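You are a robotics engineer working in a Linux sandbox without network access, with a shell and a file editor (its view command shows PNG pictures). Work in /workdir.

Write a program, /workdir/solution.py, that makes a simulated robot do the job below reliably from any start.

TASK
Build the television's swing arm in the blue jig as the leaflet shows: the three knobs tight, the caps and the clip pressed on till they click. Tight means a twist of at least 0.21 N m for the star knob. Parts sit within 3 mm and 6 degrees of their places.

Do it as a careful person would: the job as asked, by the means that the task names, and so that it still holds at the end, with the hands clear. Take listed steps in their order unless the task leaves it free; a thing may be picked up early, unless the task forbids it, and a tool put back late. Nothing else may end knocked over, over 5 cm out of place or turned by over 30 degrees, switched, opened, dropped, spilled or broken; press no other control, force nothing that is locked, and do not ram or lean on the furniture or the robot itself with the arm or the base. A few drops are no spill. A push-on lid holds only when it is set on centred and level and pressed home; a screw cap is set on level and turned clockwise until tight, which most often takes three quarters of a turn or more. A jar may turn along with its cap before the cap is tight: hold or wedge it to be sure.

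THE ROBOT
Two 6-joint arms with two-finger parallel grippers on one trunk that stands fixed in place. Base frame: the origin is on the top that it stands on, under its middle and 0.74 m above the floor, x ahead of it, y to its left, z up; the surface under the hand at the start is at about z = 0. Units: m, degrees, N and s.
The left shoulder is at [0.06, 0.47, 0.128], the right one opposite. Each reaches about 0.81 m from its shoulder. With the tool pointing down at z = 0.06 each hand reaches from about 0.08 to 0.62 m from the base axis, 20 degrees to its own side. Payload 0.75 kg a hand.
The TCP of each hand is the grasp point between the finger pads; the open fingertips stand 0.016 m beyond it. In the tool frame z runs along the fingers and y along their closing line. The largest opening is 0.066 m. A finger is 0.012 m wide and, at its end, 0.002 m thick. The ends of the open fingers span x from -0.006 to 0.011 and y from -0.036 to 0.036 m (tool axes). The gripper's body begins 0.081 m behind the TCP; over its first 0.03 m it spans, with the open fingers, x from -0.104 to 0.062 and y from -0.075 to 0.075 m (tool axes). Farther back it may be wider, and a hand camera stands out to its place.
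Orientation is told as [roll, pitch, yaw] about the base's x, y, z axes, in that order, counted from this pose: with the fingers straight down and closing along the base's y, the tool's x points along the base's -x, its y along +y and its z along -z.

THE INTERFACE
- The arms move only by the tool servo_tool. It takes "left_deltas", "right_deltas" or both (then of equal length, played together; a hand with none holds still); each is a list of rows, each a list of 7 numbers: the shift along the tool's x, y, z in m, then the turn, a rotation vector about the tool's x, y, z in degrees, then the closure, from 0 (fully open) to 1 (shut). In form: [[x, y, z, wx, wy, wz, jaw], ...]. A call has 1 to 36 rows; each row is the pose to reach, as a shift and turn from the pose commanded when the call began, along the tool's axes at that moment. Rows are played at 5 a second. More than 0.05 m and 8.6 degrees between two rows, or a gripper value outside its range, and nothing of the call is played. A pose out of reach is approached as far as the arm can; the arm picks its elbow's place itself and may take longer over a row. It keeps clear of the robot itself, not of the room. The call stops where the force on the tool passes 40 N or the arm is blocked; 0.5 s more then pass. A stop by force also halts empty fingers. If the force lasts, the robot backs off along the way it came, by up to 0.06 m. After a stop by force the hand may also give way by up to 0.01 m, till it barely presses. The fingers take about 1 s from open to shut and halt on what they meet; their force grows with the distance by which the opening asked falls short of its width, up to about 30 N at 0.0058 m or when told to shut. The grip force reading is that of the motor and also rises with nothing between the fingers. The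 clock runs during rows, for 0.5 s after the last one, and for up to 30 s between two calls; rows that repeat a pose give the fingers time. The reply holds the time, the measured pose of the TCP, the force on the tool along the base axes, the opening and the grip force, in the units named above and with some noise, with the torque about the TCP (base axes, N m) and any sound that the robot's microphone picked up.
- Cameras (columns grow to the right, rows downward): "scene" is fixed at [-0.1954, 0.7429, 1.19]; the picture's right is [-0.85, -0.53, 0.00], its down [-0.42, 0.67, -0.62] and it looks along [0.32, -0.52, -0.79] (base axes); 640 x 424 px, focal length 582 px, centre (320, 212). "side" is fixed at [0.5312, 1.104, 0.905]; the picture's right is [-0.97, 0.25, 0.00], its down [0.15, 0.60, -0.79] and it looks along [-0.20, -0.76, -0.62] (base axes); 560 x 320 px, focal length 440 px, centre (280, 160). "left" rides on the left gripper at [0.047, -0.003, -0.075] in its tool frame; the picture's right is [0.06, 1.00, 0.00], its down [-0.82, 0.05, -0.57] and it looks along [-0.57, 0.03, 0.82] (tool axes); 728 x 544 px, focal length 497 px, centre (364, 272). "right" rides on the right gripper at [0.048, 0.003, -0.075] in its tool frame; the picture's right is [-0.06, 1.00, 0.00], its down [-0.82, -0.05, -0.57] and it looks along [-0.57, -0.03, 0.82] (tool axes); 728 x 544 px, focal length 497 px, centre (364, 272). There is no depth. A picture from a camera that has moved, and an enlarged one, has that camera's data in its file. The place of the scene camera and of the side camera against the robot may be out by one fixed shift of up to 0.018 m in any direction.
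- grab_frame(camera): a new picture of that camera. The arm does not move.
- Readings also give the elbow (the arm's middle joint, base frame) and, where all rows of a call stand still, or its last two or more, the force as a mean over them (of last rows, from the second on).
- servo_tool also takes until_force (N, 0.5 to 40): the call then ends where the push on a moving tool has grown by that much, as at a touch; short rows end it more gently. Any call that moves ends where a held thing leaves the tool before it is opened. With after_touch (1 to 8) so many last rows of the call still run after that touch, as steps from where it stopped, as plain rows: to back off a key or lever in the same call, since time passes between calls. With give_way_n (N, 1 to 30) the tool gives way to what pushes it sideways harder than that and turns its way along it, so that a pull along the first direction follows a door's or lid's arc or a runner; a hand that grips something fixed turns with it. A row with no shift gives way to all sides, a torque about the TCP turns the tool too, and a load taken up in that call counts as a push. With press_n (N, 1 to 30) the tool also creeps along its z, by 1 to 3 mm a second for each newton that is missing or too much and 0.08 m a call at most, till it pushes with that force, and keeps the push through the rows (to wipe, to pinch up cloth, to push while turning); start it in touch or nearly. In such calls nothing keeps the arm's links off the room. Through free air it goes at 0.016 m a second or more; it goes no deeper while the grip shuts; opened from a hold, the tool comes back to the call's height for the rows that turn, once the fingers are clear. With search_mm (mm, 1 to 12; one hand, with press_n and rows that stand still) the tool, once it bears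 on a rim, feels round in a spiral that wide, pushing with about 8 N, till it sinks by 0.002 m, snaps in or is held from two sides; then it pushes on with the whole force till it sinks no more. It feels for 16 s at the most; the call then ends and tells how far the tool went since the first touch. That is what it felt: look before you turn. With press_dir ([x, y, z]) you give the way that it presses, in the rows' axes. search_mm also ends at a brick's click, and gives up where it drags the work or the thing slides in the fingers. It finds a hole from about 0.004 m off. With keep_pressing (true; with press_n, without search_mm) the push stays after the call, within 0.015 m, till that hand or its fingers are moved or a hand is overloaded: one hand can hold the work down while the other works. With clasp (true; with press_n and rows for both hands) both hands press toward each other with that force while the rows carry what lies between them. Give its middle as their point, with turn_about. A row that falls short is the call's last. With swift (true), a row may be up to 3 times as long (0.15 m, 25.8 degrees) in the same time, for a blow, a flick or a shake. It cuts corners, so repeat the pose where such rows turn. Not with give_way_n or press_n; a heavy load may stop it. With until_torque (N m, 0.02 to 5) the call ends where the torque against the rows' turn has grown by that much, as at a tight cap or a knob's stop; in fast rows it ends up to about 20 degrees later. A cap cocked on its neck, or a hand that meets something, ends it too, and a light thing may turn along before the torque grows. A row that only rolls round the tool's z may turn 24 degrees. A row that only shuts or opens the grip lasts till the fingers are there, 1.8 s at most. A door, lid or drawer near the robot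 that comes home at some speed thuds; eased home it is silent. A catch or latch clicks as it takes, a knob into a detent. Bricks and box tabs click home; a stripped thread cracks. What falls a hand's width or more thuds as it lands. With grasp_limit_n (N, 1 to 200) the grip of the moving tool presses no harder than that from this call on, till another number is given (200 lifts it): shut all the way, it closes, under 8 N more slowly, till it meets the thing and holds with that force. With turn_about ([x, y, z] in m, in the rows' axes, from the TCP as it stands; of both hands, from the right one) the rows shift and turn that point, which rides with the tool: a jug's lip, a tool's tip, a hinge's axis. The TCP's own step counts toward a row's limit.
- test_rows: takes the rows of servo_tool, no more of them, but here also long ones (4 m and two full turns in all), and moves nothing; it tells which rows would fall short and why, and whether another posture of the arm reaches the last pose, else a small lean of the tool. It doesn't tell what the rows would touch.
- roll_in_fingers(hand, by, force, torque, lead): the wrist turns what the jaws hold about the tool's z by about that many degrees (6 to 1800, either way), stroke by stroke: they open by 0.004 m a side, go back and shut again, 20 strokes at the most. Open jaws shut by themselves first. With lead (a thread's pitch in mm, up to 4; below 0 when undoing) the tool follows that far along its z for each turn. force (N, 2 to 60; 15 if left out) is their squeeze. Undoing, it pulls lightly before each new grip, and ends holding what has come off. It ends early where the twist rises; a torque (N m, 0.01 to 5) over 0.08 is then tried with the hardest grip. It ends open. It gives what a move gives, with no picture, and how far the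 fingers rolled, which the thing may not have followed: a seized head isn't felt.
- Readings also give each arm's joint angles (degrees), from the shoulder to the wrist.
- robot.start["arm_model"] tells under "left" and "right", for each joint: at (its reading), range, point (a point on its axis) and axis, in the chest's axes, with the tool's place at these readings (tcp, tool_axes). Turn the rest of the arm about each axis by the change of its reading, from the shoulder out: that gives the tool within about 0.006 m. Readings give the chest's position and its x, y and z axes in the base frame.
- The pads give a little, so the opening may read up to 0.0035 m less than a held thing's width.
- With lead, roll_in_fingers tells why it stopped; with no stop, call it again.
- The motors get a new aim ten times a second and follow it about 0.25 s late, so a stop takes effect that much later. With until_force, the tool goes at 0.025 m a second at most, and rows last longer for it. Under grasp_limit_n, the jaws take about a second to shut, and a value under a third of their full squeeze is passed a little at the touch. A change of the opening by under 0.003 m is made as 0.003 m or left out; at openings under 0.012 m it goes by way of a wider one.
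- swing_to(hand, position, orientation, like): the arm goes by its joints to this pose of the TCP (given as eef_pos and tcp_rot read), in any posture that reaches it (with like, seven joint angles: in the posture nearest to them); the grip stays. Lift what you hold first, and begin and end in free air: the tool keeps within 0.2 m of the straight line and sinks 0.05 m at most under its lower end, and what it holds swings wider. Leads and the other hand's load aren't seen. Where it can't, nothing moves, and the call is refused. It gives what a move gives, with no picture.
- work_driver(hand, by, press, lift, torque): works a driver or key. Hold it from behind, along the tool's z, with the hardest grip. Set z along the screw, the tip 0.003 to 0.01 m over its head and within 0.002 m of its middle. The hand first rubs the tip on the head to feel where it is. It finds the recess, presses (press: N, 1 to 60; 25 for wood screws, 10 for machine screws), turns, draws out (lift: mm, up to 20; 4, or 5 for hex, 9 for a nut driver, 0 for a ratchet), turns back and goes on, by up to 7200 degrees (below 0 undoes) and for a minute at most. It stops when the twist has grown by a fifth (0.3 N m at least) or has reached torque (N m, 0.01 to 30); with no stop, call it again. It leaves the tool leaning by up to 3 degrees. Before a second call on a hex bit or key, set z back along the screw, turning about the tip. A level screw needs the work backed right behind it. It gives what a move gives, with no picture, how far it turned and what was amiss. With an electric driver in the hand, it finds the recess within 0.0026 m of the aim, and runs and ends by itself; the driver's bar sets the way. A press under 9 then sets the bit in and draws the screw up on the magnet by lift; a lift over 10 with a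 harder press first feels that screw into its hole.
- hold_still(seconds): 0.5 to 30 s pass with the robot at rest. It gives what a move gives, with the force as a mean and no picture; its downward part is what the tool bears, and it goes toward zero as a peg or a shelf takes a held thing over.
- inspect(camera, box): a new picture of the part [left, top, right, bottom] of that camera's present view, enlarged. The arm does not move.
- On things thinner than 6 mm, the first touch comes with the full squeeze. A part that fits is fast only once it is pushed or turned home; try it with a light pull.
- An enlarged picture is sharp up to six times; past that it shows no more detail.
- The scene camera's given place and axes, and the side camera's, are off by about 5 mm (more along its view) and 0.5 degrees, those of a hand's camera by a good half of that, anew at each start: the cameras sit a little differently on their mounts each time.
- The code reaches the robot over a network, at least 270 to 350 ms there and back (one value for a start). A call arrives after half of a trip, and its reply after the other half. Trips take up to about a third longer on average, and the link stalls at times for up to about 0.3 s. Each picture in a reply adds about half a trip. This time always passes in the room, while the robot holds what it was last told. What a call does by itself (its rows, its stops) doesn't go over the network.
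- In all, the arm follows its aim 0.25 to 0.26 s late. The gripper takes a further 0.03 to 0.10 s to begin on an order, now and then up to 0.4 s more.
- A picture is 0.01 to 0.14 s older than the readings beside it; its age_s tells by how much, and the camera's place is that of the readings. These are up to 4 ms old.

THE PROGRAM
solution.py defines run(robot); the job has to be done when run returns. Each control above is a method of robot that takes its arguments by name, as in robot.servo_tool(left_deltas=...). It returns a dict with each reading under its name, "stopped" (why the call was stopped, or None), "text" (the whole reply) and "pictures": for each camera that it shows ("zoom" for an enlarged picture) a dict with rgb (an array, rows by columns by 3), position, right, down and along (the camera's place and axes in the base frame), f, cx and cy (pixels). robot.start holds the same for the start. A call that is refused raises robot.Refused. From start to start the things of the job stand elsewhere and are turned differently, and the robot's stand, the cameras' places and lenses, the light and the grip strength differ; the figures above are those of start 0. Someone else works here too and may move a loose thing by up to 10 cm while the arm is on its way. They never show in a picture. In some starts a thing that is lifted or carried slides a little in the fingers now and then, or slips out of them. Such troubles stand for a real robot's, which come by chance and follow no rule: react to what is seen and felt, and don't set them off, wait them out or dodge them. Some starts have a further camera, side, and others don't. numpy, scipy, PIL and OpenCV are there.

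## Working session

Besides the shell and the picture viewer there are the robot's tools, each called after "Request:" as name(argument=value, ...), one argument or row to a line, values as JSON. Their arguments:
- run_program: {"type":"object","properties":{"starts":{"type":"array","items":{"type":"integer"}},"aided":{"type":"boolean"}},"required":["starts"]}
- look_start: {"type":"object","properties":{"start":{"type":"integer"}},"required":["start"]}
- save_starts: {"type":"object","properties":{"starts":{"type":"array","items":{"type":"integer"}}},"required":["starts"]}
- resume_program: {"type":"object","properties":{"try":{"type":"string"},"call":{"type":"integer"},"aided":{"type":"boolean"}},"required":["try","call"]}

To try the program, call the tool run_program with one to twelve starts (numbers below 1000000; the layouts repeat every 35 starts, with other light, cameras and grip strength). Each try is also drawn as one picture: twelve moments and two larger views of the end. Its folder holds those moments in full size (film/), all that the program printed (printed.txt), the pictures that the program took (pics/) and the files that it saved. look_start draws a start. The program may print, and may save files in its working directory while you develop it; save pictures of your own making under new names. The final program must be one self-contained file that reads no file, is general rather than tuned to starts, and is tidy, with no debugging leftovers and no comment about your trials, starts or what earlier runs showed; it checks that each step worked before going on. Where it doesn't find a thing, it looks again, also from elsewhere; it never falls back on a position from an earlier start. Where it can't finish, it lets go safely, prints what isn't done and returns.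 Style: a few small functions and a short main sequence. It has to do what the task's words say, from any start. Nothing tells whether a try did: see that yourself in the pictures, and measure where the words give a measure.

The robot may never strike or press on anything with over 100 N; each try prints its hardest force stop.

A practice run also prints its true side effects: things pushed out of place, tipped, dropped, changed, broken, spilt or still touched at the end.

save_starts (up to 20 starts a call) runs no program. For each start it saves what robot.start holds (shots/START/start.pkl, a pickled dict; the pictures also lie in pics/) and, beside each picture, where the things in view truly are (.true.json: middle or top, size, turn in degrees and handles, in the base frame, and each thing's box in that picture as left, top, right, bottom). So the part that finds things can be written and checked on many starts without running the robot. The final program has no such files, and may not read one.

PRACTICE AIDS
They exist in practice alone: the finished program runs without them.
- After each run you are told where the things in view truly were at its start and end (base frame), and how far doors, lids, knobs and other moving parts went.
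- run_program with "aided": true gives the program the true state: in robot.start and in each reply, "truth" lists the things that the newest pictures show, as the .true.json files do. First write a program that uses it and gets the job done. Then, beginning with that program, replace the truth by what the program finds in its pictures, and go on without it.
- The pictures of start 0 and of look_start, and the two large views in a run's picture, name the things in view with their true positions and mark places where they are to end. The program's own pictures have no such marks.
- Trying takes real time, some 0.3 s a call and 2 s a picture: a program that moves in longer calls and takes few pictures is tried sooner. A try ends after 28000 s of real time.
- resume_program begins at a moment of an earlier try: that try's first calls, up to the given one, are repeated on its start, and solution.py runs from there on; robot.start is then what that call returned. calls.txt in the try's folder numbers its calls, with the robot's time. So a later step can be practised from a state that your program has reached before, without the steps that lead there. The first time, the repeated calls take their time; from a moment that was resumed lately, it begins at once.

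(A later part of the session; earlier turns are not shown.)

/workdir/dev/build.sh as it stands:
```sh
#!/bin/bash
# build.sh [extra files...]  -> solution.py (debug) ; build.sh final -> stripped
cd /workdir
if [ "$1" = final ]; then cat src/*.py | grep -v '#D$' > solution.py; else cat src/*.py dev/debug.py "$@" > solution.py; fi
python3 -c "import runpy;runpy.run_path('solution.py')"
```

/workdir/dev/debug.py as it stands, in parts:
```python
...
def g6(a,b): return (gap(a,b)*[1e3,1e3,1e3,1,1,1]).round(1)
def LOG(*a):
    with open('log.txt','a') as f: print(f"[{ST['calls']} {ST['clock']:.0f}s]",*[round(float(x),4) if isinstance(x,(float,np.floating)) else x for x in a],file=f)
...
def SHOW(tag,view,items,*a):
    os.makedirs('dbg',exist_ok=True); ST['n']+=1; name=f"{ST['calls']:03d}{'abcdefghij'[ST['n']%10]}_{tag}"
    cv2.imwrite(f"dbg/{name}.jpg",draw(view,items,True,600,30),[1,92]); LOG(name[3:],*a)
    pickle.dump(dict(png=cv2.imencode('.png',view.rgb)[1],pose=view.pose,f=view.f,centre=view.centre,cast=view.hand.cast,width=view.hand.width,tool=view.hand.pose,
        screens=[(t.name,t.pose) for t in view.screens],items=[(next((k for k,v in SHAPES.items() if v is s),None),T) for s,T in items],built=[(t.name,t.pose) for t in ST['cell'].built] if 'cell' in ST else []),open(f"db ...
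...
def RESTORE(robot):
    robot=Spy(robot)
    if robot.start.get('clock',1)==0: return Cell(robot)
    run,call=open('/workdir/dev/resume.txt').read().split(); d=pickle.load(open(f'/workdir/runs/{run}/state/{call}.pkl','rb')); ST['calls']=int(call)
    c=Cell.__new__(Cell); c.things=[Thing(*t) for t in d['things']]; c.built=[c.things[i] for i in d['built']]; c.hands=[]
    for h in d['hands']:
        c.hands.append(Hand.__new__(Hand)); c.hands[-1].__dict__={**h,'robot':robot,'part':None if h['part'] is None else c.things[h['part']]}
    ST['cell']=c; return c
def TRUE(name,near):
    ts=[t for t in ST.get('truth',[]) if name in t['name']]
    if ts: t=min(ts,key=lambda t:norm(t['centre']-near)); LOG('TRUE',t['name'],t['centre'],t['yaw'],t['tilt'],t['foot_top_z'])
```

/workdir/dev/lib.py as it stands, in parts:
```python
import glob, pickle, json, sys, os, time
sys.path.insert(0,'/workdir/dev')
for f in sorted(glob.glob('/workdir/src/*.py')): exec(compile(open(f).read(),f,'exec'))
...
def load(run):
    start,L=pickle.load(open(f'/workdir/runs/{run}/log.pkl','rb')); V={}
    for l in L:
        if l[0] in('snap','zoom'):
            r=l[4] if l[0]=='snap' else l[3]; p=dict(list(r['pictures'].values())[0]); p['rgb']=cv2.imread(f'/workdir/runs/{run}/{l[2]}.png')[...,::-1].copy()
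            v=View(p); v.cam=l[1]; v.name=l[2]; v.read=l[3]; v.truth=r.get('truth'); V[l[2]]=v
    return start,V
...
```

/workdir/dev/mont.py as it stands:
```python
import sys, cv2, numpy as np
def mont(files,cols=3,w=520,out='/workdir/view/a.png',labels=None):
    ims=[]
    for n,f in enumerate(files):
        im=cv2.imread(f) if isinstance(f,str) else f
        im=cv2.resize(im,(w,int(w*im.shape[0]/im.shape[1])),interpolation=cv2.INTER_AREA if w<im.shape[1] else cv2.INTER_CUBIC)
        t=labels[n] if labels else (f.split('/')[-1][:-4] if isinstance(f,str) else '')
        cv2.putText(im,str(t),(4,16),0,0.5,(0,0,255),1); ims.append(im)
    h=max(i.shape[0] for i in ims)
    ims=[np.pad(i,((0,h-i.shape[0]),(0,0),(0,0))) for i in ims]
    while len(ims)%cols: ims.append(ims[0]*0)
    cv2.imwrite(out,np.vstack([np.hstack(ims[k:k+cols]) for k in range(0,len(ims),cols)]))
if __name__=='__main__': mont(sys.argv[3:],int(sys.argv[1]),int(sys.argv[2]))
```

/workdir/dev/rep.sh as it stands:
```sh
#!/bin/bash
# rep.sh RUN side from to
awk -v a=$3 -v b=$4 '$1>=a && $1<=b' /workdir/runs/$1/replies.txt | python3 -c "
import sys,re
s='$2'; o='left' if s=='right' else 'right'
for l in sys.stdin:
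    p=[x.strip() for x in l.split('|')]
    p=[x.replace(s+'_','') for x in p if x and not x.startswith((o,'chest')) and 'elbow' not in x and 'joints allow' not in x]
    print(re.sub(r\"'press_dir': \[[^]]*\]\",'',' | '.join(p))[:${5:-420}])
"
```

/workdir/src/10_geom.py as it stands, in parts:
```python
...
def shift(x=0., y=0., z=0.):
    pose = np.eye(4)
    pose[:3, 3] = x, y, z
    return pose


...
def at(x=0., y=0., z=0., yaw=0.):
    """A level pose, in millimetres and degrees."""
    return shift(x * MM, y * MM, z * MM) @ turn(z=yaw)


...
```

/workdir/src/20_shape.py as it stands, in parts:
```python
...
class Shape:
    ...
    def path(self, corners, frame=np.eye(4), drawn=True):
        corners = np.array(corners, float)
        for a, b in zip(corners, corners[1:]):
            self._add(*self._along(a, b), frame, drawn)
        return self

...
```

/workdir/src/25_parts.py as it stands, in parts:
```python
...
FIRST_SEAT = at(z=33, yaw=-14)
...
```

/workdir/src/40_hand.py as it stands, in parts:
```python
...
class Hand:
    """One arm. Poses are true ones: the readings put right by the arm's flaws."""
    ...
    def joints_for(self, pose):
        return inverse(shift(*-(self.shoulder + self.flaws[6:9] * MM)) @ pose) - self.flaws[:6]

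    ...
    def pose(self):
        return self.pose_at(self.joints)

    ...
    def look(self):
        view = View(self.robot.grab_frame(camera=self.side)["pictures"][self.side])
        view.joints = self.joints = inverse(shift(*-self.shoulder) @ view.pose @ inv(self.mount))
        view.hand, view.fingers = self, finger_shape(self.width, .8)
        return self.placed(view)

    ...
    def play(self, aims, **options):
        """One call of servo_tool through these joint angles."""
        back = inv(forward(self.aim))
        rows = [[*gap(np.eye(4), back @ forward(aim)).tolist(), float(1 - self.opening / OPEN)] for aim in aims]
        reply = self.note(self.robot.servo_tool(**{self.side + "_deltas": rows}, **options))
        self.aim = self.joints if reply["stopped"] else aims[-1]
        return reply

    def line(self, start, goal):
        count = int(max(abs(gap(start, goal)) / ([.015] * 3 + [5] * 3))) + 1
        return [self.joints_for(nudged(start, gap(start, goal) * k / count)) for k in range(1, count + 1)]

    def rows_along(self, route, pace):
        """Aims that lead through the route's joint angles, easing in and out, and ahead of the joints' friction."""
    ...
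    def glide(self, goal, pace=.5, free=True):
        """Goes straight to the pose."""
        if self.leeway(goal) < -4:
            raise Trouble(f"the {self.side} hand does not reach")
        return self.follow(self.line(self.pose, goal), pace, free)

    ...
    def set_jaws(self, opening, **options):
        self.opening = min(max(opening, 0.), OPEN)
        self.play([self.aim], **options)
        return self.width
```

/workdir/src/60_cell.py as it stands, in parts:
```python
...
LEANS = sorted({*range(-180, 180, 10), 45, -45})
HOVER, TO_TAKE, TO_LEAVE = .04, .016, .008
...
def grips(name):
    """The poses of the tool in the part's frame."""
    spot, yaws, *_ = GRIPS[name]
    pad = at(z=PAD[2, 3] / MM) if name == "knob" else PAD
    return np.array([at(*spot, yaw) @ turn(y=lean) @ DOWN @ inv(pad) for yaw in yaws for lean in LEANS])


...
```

Request:
run_program(
  starts=[12],
  aided=true,
)

```text
start 12: the program ran to its end; ended at 103 s after 61 calls; force stops 0; side effects: none; picture: runs/014_start12/film.png
truly, at the start (base frame, m): nylon washer middle [0.251, -0.441, 0.02], turned 86.0 degrees; flanged bush middle [0.448, -0.335, 0.012], turned -34.0 degrees; long arm middle [0.109, -0.217, 0.035], turned -93.0 degrees; steel washer middle [0.315, -0.446, 0.02], turned 86.0 degrees; nylon washer middle [0.246, -0.505, 0.02], turned 86.0 degrees; flanged bush middle [0.479, -0.441, 0.012], turned 45.0 degrees; short arm middle [0.429, 0.073, 0.035], turned -2.0 degrees; steel washer middle [0.31, -0.51, 0.02], turned 86.0 degrees; nylon washer middle [0.241, -0.568, 0.02], turned 86.0 degrees; flanged bush middle [0.426, -0.503, 0.012], turned 10.0 degrees; swivel head middle [0.104, 0.29, 0.02], turned 4.0 degrees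; steel washer middle [0.305, -0.573, 0.02], turned 86.0 degrees; television plate middle [0.157, 0.147, 0.013], turned 4.0 degrees; star knob middle [0.402, -0.235, 0.009], turned 12.0 degrees; star knob middle [0.439, -0.578, 0.009], turned 22.0 degrees; star knob middle [0.405, -0.708, 0.009], turned -12.0 degrees
truly, at the end (base frame, m): nylon washer middle [0.251, -0.441, 0.02], turned 86.0 degrees; flanged bush middle [0.448, -0.335, 0.012], turned -34.0 degrees; long arm middle [0.109, -0.217, 0.035], turned -93.0 degrees; steel washer middle [0.315, -0.446, 0.02], turned 86.0 degrees; nylon washer middle [0.246, -0.505, 0.02], turned 86.0 degrees; flanged bush middle [0.479, -0.441, 0.012], turned 45.0 degrees; short arm middle [0.429, 0.073, 0.035], turned -2.0 degrees; steel washer middle [0.31, -0.51, 0.02], turned 86.0 degrees; nylon washer middle [0.241, -0.568, 0.02], turned 86.0 degrees; flanged bush middle [0.426, -0.503, 0.012], turned 10.0 degrees; swivel head middle [0.104, 0.29, 0.02], turned 4.0 degrees; steel washer middle [0.305, -0.573, 0.02], turned 86.0 degrees; television plate middle [0.157, 0.147, 0.013], turned 4.0 degrees; star knob middle [0.402, -0.235, 0.009], turned 12.0 degrees; star knob middle [0.439, -0.578, 0.009], turned 22.0 degrees; star knob middle [0.405, -0.708, 0.009], turned -12.0 degrees
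```

```bash
cd /workdir && cut -d' ' -f3- runs/014_start12/log.txt
```

```text
up  8 [ -1.4   2.1 -14.9  -0.    2.    0.4] [ 0.2  1.5  0.8  0.1 -0.2 -0.2]
down8 [0.3 2.1 0.7 0.1 0.4 0.5] [ 0.2  0.3 -0.6  0.2  0.6 -0.3]
up  8 [  0.2   2.1 -12.5   0.1   1.7   0.6] [ 0.2  1.5  0.3  0.2 -0.1 -0.4]
down8 [0.4 1.7 0.2 0.1 0.3 0.6] [ 0.2  0.3 -0.4  0.1  0.4 -0.5]
up  8 [  0.1   1.6 -12.    0.1   1.8   0.6] [ 0.1  1.5  0.2  0.2  0.1 -0.5]
down8 [1.4 1.7 1.9 0.2 0.2 0.6] [ 0.1  0.3 -0.8  0.2  0.6 -0.5]
up  8 [ -0.7   1.6 -13.8   0.    1.9   0.6] [ 0.1  1.5  0.6  0.2 -0.2 -0.5]
down8 [0.6 1.7 1.  0.2 0.2 0.6] [ 0.1  0.2 -0.6  0.2  0.5 -0.5]
up  2 [ -1.4   1.7 -15.9   0.1   2.    0.6] [ 0.1  1.5  1.   0.2 -0.5 -0.5]
down2 [0.9 1.2 0.8 0.2 0.2 0.6] [ 0.1  0.2 -0.5  0.2  0.4 -0.6]
up  2 [ -0.3   1.  -14.8   0.    1.8   0.6] [ 0.1  1.5  0.7  0.1 -0.4 -0.5]
down2 [-0.3  0.9 -0.7  0.2  0.5  0.6] [ 0.   0.3 -0.3  0.2  0.4 -0.6]
up  2 [ -0.6   1.  -13.3   0.    1.9   0.6] [ 0.1  1.5  0.5  0.2 -0.1 -0.6]
down2 [1.8 1.2 3.3 0.1 0.1 0.6] [ 0.1  0.3 -1.   0.1  0.8 -0.5]
up  2 [  1.3   1.2 -10.5   0.    1.5   0.6] [ 0.1  1.5 -0.1  0.1  0.1 -0.5]
down2 [1.6 1.1 3.4 0.2 0.2 0.6] [ 0.1  0.3 -1.1  0.2  0.9 -0.6]
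up  j [ -0.9   1.3 -13.3  -0.    2.    0.6] [ 0.1  1.5  0.4  0.1  0.1 -0.5]
downj [1.6 1.2 3.  0.1 0.3 0.6] [ 0.1  0.4 -1.1  0.1  1.  -0.5]
up  j [ -0.3   0.9 -14.2   0.1   2.    0.6] [ 0.   1.6  0.4  0.2 -0.1 -0.6]
downj [0.5 0.8 0.5 0.2 0.5 0.7] [ 0.   0.4 -0.6  0.2  0.7 -0.7]
up  j [ -1.6   0.6 -15.    0.    2.2   0.7] [ 0.   1.5  0.7  0.2 -0.1 -0.7]
downj [0.2 0.7 0.3 0.1 0.5 0.3] [ 0.   0.4 -0.6  0.1  0.7 -0.3]
up  j [  0.2   1.3 -11.7   0.    1.9   0.3] [ 0.1  1.6 -0.   0.2  0.3 -0.2]
downj [0.8 1.3 1.  0.1 0.4 0.3] [ 0.1  0.4 -0.7  0.2  0.7 -0.2]
up  L [ 0.6  1.4 -7.5  0.1  1.4  0.3] [ 0.1  0.9  0.1  0.2  0.3 -0.2]
downL [2.5 1.6 4.  0.2 0.2 0.3] [ 0.1  0.5 -1.5  0.2  1.2 -0.3]
up  L [ 0.6  1.7 -9.5  0.   1.6  0.4] [ 0.2  1.   0.4  0.2  0.2 -0.2]
downL [0.5 1.9 1.7 0.1 0.3 0.3] [ 0.2  0.2 -0.7  0.1  0.7 -0.1]
up  L [-0.1  2.1 -8.7  0.   1.3  0.4] [ 0.2  0.7  0.7  0.1 -0.1 -0.2]
downL [1.1 1.7 2.8 0.2 0.2 0.4] [ 0.1  0.2 -0.8  0.2  0.8 -0.3]
up  L [ 1.6  1.9 -5.6  0.1  0.8  0.4] [ 0.2  0.8 -0.1  0.1  0.1 -0.2]
downL [1.8 2.2 4.2 0.1 0.1 0.3] [ 0.2  0.2 -1.2  0.1  1.  -0.1]
still [1.5 1.9 3.2 0.1 0.1 0.3] [ 0.2  0.2 -0.9  0.1  0.8 -0.1]
still [1.5 1.9 3.2 0.1 0.1 0.3] [ 0.2  0.2 -0.9  0.1  0.8 -0.1]
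still [1.5 1.9 3.2 0.1 0.1 0.3] [ 0.2  0.2 -0.9  0.1  0.8 -0.1]
still [1.5 1.9 3.1 0.1 0.1 0.3] [ 0.2  0.2 -0.9  0.1  0.8 -0.1]
still [1.5 1.9 3.1 0.1 0.1 0.3] [ 0.2  0.2 -0.9  0.1  0.8 -0.1]
still [1.5 1.9 3.1 0.1 0.1 0.3] [ 0.2  0.2 -0.9  0.1  0.8 -0.1]
small [1.5 2.2 3.1 0.1 0.1 0.4] [ 0.2  0.2 -0.9  0.1  0.8 -0.2]
small [1.1 2.2 2.5 0.1 0.1 0.4] [ 0.2  0.2 -0.7  0.1  0.6 -0.2]
small [0.7 2.1 2.  0.1 0.1 0.4] [ 0.2  0.1 -0.5  0.1  0.5 -0.2]
small [-0.1  2.   1.2  0.2  0.2  0.4] [ 0.2  0.  -0.3  0.2  0.4 -0.3]
small [0.2 2.1 2.5 0.2 0.2 0.4] [ 0.2  0.  -0.6  0.2  0.7 -0.2]
small [0.2 1.8 3.3 0.2 0.2 0.4] [ 0.2 -0.  -0.6  0.2  0.8 -0.3]
small [0.8 2.2 2.6 0.1 0.1 0.4] [ 0.2  0.1 -0.6  0.1  0.6 -0.2]
small [0.2 2.1 2.9 0.2 0.2 0.4] [ 0.2  0.  -0.6  0.2  0.7 -0.2]
small [0.3 1.9 2.5 0.2 0.2 0.4] [ 0.2  0.  -0.6  0.2  0.7 -0.3]
small [0.9 2.1 2.9 0.1 0.1 0.4] [ 0.2  0.1 -0.7  0.1  0.7 -0.2]
side [0.7 1.  2.4 0.1 0.1 0.4] [ 0.1  0.  -0.5  0.1  0.5 -0.4]
side [0.2 1.  1.8 0.1 0.1 0.4] [ 0.1 -0.  -0.3  0.1  0.4 -0.4]
side [0.2 0.1 1.8 0.1 0.1 0.4] [-0.1 -0.  -0.3  0.1  0.4 -0.5]
side [ 0.4 -0.3  1.6  0.2  0.2  0.4] [-0.1  0.1 -0.4  0.2  0.5 -0.6]
side [0.2 0.4 0.9 0.2 0.2 0.3] [-0.   0.1 -0.3  0.2  0.4 -0.4]
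side [ 0.2 -0.6  0.9  0.2  0.2  0.3] [-0.2  0.1 -0.3  0.2  0.4 -0.5]
side [-0.  -0.5 -0.2  0.1  0.4  0.3] [-0.1  0.2 -0.3  0.2  0.4 -0.5]
side [-0.1 -0.6 -0.1  0.1  0.4  0.3] [-0.2  0.2 -0.3  0.2  0.4 -0.5]
side [-0.  -0.9 -0.1  0.1  0.4  0.3] [-0.2  0.2 -0.3  0.2  0.4 -0.5]
side [-0.1 -0.9 -0.   0.1  0.4  0.3] [-0.2  0.2 -0.3  0.2  0.5 -0.5]
```

```bash
cd /workdir && python3 - <<'E'
import sys; sys.path.insert(0,'/workdir/dev')
from lib import *
d=pickle.load(open(glob.glob(f'/workdir/runs/012_start12/dbg/076a*.pkl')[0],'rb')); st=pickle.load(open('/workdir/runs/012_start12/state/73.pkl','rb'))
h=Hand.__new__(Hand); h.__dict__=st['hands'][1]; print(h.aim-h.joints)
h.joints=h.joints_for(d['tool']); h.aim=h.joints+np.array([-.2,.1,.4,.2,-.75,.15])
tool=d['items'][0][1]@grips('bush')[LEANS.index(0)]; print(h.joints,h.joints_for(tool))
r=h.line(h.pose, shift(z=.8 * HOVER) @ tool) + h.line(shift(z=.8 * HOVER) @ tool, tool)
print(np.array(r)); print(h.rows_along(r,.25))
E
```

```text
[ 0.0728 -1.1164 -0.474  -0.0667 -0.0134  0.0221]
[ 3.301  18.0352 97.6068  1.1352 63.4352 20.5299] [  3.9446  21.4222 101.0521  -0.3046  56.6224  24.5454]
[[  3.9446  18.4486  98.7864  -0.3011  61.8617  24.5385]
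 [  3.9446  19.387   99.613   -0.3022  60.0968  24.5408]
 [  3.9446  20.3786 100.3681  -0.3033  58.3499  24.5431]
 [  3.9446  21.4222 101.0521  -0.3046  56.6224  24.5454]]
(array([[  3.2768,  18.2048,  98.2055,   1.0259,  62.4201,  21.3552],
       [  3.6284,  18.3441,  98.603 ,   0.4071,  61.8899,  22.7059],
       [  4.068 ,  18.5182,  99.0998,  -0.3663,  61.2272,  24.3942],
       [  4.1446,  19.1585,  99.7236,  -0.5018,  59.9645,  24.69  ],
       [  4.1446,  19.8971, 100.3253,  -0.5026,  58.6242,  24.6917],
       [  4.1446,  20.6358, 100.8712,  -0.5035,  57.3397,  24.6934],
       [  4.1446,  21.2267, 101.2584,  -0.5042,  56.3615,  24.6948],
       [  4.1446,  21.5222, 101.4521,  -0.5046,  55.8724,  24.6954]]), array([ 0.2 ,  0.1 ,  0.4 , -0.2 , -0.75,  0.15]))
```

```bash
cd /workdir
echo "012_start12 137" > dev/resume.txt
cat > dev/t2.py <<'E'
def run(robot):
    try:
        cell=RESTORE(robot); h=cell.hands[1]; S=cell.built[0].pose@FIRST_SEAT@at(z=33)
        def state(tag):
            v=cell.look(h,h.part); SHOW(tag,v,[(h.part.shape,h.pose@h.held)],g6(S,h.pose@h.held)[:3],h.force,h.joints,h.width); TRUE('knob',S[:3,3])
        def roll(to,step=20,**o):
            r=h.play(np.linspace(h.aim,np.r_[h.aim[:5],to],int(abs(to-h.aim[5])/step)+2)[1:],**o); LOG('roll',to,h.joints[5],r['right_moment'],r['right_grasp_force'],r.get('sound'))
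        LOG('held',g6(np.eye(4),h.held))
        h.glide(shift(0,.0012,-.008)@h.pose,.12,False); state('on')
        for k in range(9):
            roll(150,15,until_torque=.3); state('rolled')
            if h.joints[5]<140 and k>1: break
            h.set_jaws(.044); roll(h.aim[5]-60*((h.aim[5]+160)//60)); h.set_jaws(0)
        for k in range(4):
            roll(h.aim[5]+2,1); state('more')
        h.set_jaws(.044); h.glide(shift(z=.04)@h.pose); state('end')
    except Exception: LOG(traceback.format_exc())
E
dev/build.sh dev/t2.py
```

```text
(no output)
```

Request:
resume_program(
  try="012_start12",
  call=137,
  aided=true,
)

```text
start 12: the program ran to its end; ended at 401 s after 50 calls; force stops 0; side effects: none; picture: runs/015_start12/film.png
truly, at the start (base frame, m): nylon washer middle [0.251, -0.441, 0.02], turned 86.0 degrees; flanged bush middle [0.448, -0.335, 0.012], turned -34.0 degrees; long arm middle [0.109, -0.217, 0.035], turned -93.0 degrees; steel washer middle [0.315, -0.446, 0.02], turned 86.0 degrees; nylon washer middle [0.246, -0.505, 0.02], turned 86.0 degrees; flanged bush middle [0.479, -0.441, 0.012], turned 45.0 degrees; short arm middle [0.429, 0.073, 0.035], turned -2.0 degrees; steel washer middle [0.31, -0.51, 0.02], turned 86.0 degrees; nylon washer middle [0.241, -0.568, 0.02], turned 86.0 degrees; flanged bush middle [0.426, -0.503, 0.012], turned 10.0 degrees; swivel head middle [0.104, 0.29, 0.02], turned 4.0 degrees; steel washer middle [0.305, -0.573, 0.02], turned 86.0 degrees; television plate middle [0.157, 0.147, 0.013], turned 4.0 degrees; star knob middle [0.402, -0.235, 0.009], turned 12.0 degrees; star knob middle [0.439, -0.578, 0.009], turned 22.0 degrees; star knob middle [0.405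, -0.708, 0.009], turned -12.0 degrees
truly, at the end (base frame, m): nylon washer middle [0.25, -0.437, 0.02], turned 85.0 degrees; flanged bush middle [0.448, -0.335, 0.012], turned -34.0 degrees; long arm middle [0.271, -0.113, 0.076], turned -104.0 degrees; steel washer middle [0.314, -0.443, 0.02], turned 85.0 degrees; nylon washer middle [0.244, -0.501, 0.02], turned 85.0 degrees; flanged bush middle [0.288, -0.045, 0.05], turned 134.0 degrees; short arm middle [0.429, 0.073, 0.035], turned -2.0 degrees; steel washer middle [0.308, -0.507, 0.02], turned 85.0 degrees; nylon washer middle [0.288, -0.044, 0.036], turned -150.0 degrees; flanged bush middle [0.426, -0.503, 0.012], turned 10.0 degrees; swivel head middle [0.104, 0.29, 0.02], turned 4.0 degrees; steel washer middle [0.288, -0.045, 0.065], turned -180.0 degrees; television plate middle [0.157, 0.147, 0.013], turned 4.0 degrees; star knob middle [0.288, -0.045, 0.075], turned 40.0 degrees; star knob middle [0.439, -0.578, 0.009], turned 22.0 degrees; star knob middle [0.405, -0.708, 0.009], turned -12.0 degrees
```

```bash
cd /workdir && ls runs | tail -2; cat runs/015*/log.txt
```

```text
014_start12
015_start12
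[137 0s] held [  -0.9    0.1   17.5   11.5 -178.8   -2.3]
[139 300s] a_on [-0.7 -1.4  9.4] [-1.7 -0.3  7.9] [ 61.159  27.117  77.479   1.493  74.892 -25.027] 0.0314
[139 300s] TRUE star knob [0.288, -0.045, 0.083] 75.0 0 [0.074, 0.091]
[140 303s] roll 150 149.6878 [-0.13, 0.11, 0.01] 23.5 None
[141 303s] a_rolled [-0.9 -0.6  9. ] [-1.7 -2.7  2.7] [ 61.318  27.077  77.614   1.55   74.163 149.943] 0.0307
[141 303s] TRUE star knob [0.288, -0.045, 0.082] -102.0 0 [0.074, 0.091]
[143 309s] roll -150.0 -149.4554 [-0.26, 0.23, 0.0] 0.0 None
[145 315s] roll 150 149.0534 [0.37, -0.63, 0.08] 24.1 None
[146 315s] a_rolled [-0.9 -1.2  6.1] [-0.4  2.4 -0.1] [ 61.264  27.318  77.787   1.587  74.031 149.68 ] 0.0304
[146 315s] TRUE star knob [0.288, -0.045, 0.081] -33.0 0 [0.073, 0.09]
[148 321s] roll -150.0 -149.6504 [0.1, 0.02, 0.0] 0.2 None
[150 328s] roll 150 149.4738 [0.19, -0.2, 0.05] 24.2 None
[151 328s] a_rolled [-1.3 -1.6  6.2] [-4.4 -6.3  0.5] [ 61.261  27.376  77.68    1.627  74.289 149.822] 0.0294
[151 328s] TRUE star knob [0.288, -0.045, 0.08] 23.0 0 [0.072, 0.089]
[153 333s] roll -150.0 -149.2026 [0.03, 0.01, -0.03] 0.1 None
[155 340s] roll 150 149.3215 [-0.07, -0.36, 0.05] 24.2 None
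[156 340s] a_rolled [-0.9 -2.7  5.6] [3.1 5.9 4.4] [ 61.208  27.46   77.647   1.513  74.519 149.634] 0.0314
[156 340s] TRUE star knob [0.288, -0.045, 0.079] 82.0 0 [0.071, 0.088]
[158 345s] roll -150.0 -149.4924 [0.15, -0.07, -0.03] 0.1 None
[160 352s] roll 150 149.2733 [0.33, -0.59, 0.03] 24.4 None
[161 352s] a_rolled [-1.  -3.5  4.2] [0.8 3.1 3.9] [ 61.24   27.596  77.703   1.361  74.618 149.614] 0.0294
[161 352s] TRUE star knob [0.288, -0.045, 0.078] 155.0 0 [0.07, 0.087]
[163 358s] roll -150.0 -149.6876 [0.31, -0.19, -0.04] 0.1 None
[165 364s] roll 150 149.4269 [0.27, -0.6, 0.07] 24.3 None
[166 364s] a_rolled [-0.8 -3.   3.8] [-4.2 -5.7  0. ] [ 61.196  27.65   77.7     1.496  74.452 149.673] 0.0314
[166 364s] TRUE star knob [0.288, -0.045, 0.077] -146.0 0 [0.069, 0.086]
[168 370s] roll -150.0 -149.5738 [0.19, -0.23, -0.01] 0.1 None
[170 377s] roll 150 149.1641 [0.43, -0.64, 0.09] 23.4 None
[171 377s] a_rolled [-0.9 -2.5  3.6] [-3.8 -2.9 -0.2] [ 61.228  27.653  77.729   1.496  74.322 149.407] 0.0314
[171 377s] TRUE star knob [0.288, -0.045, 0.076] -81.0 0 [0.068, 0.085]
[173 384s] roll -150.0 -149.604 [0.19, -0.07, -0.04] 0.0 None
[175 390s] STOPPED stopped in row 17 (right hand): the torque grew by the amount asked; the commanded pose is now the measured one
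[175 390s] roll 150 82.2235 [-0.59, 0.25, -0.36] 24.7 None
[176 390s] a_rolled [ 1.1 -1.9  3. ] [4.7 7.7 3. ] [61.191 27.619 77.897  1.287 73.946 81.958] 0.0294
[176 390s] TRUE star knob [0.288, -0.045, 0.075] 45.0 0 [0.067, 0.084]
[177 391s] roll 84.2235 81.7205 [-0.39, 0.24, 0.23] 23.9 None
[178 391s] a_more [ 1.2 -2.   3.2] [5.3 7.9 2.7] [61.169 27.62  77.856  1.291 73.997 81.737] 0.0294
[178 391s] TRUE star knob [0.288, -0.045, 0.075] 45.0 0 [0.067, 0.084]
[179 393s] roll 86.2235 83.2297 [-0.1, 0.11, 0.39] 23.7 None
[180 393s] a_more [ 1.  -2.1  3. ] [5.8 8.4 3.5] [61.183 27.588 77.952  1.294 73.92  83.36 ] 0.0294
[180 393s] TRUE star knob [0.288, -0.045, 0.075] 43.0 0 [0.067, 0.084]
[181 395s] roll 88.2235 85.0424 [-0.11, 0.03, 0.42] 24.3 None
[182 395s] a_more [ 1.1 -2.   3.2] [4.9 9.7 5.2] [61.177 27.646 77.821  1.302 74.028 85.217] 0.0294
[182 395s] TRUE star knob [0.288, -0.045, 0.075] 42.0 0 [0.067, 0.084]
[183 397s] roll 90.2235 87.0541 [0.35, -0.21, 0.41] 24.4 None
[184 397s] a_more [ 0.9 -2.1  3.2] [ 0.5 -0.1  0. ] [61.198 27.604 77.89   1.283 73.997 87.187] 0.0294
[184 397s] TRUE star knob [0.288, -0.045, 0.075] 40.0 0 [0.067, 0.084]
[187 401s] a_end [ 1.5 -0.6 40.7] [-2.2 -0.9 -7.6] [61.23  26.109 72.998  1.252 80.156 88.489] 0.0446
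[187 401s] TRUE star knob [0.288, -0.045, 0.075] 40.0 0 [0.067, 0.084]
```

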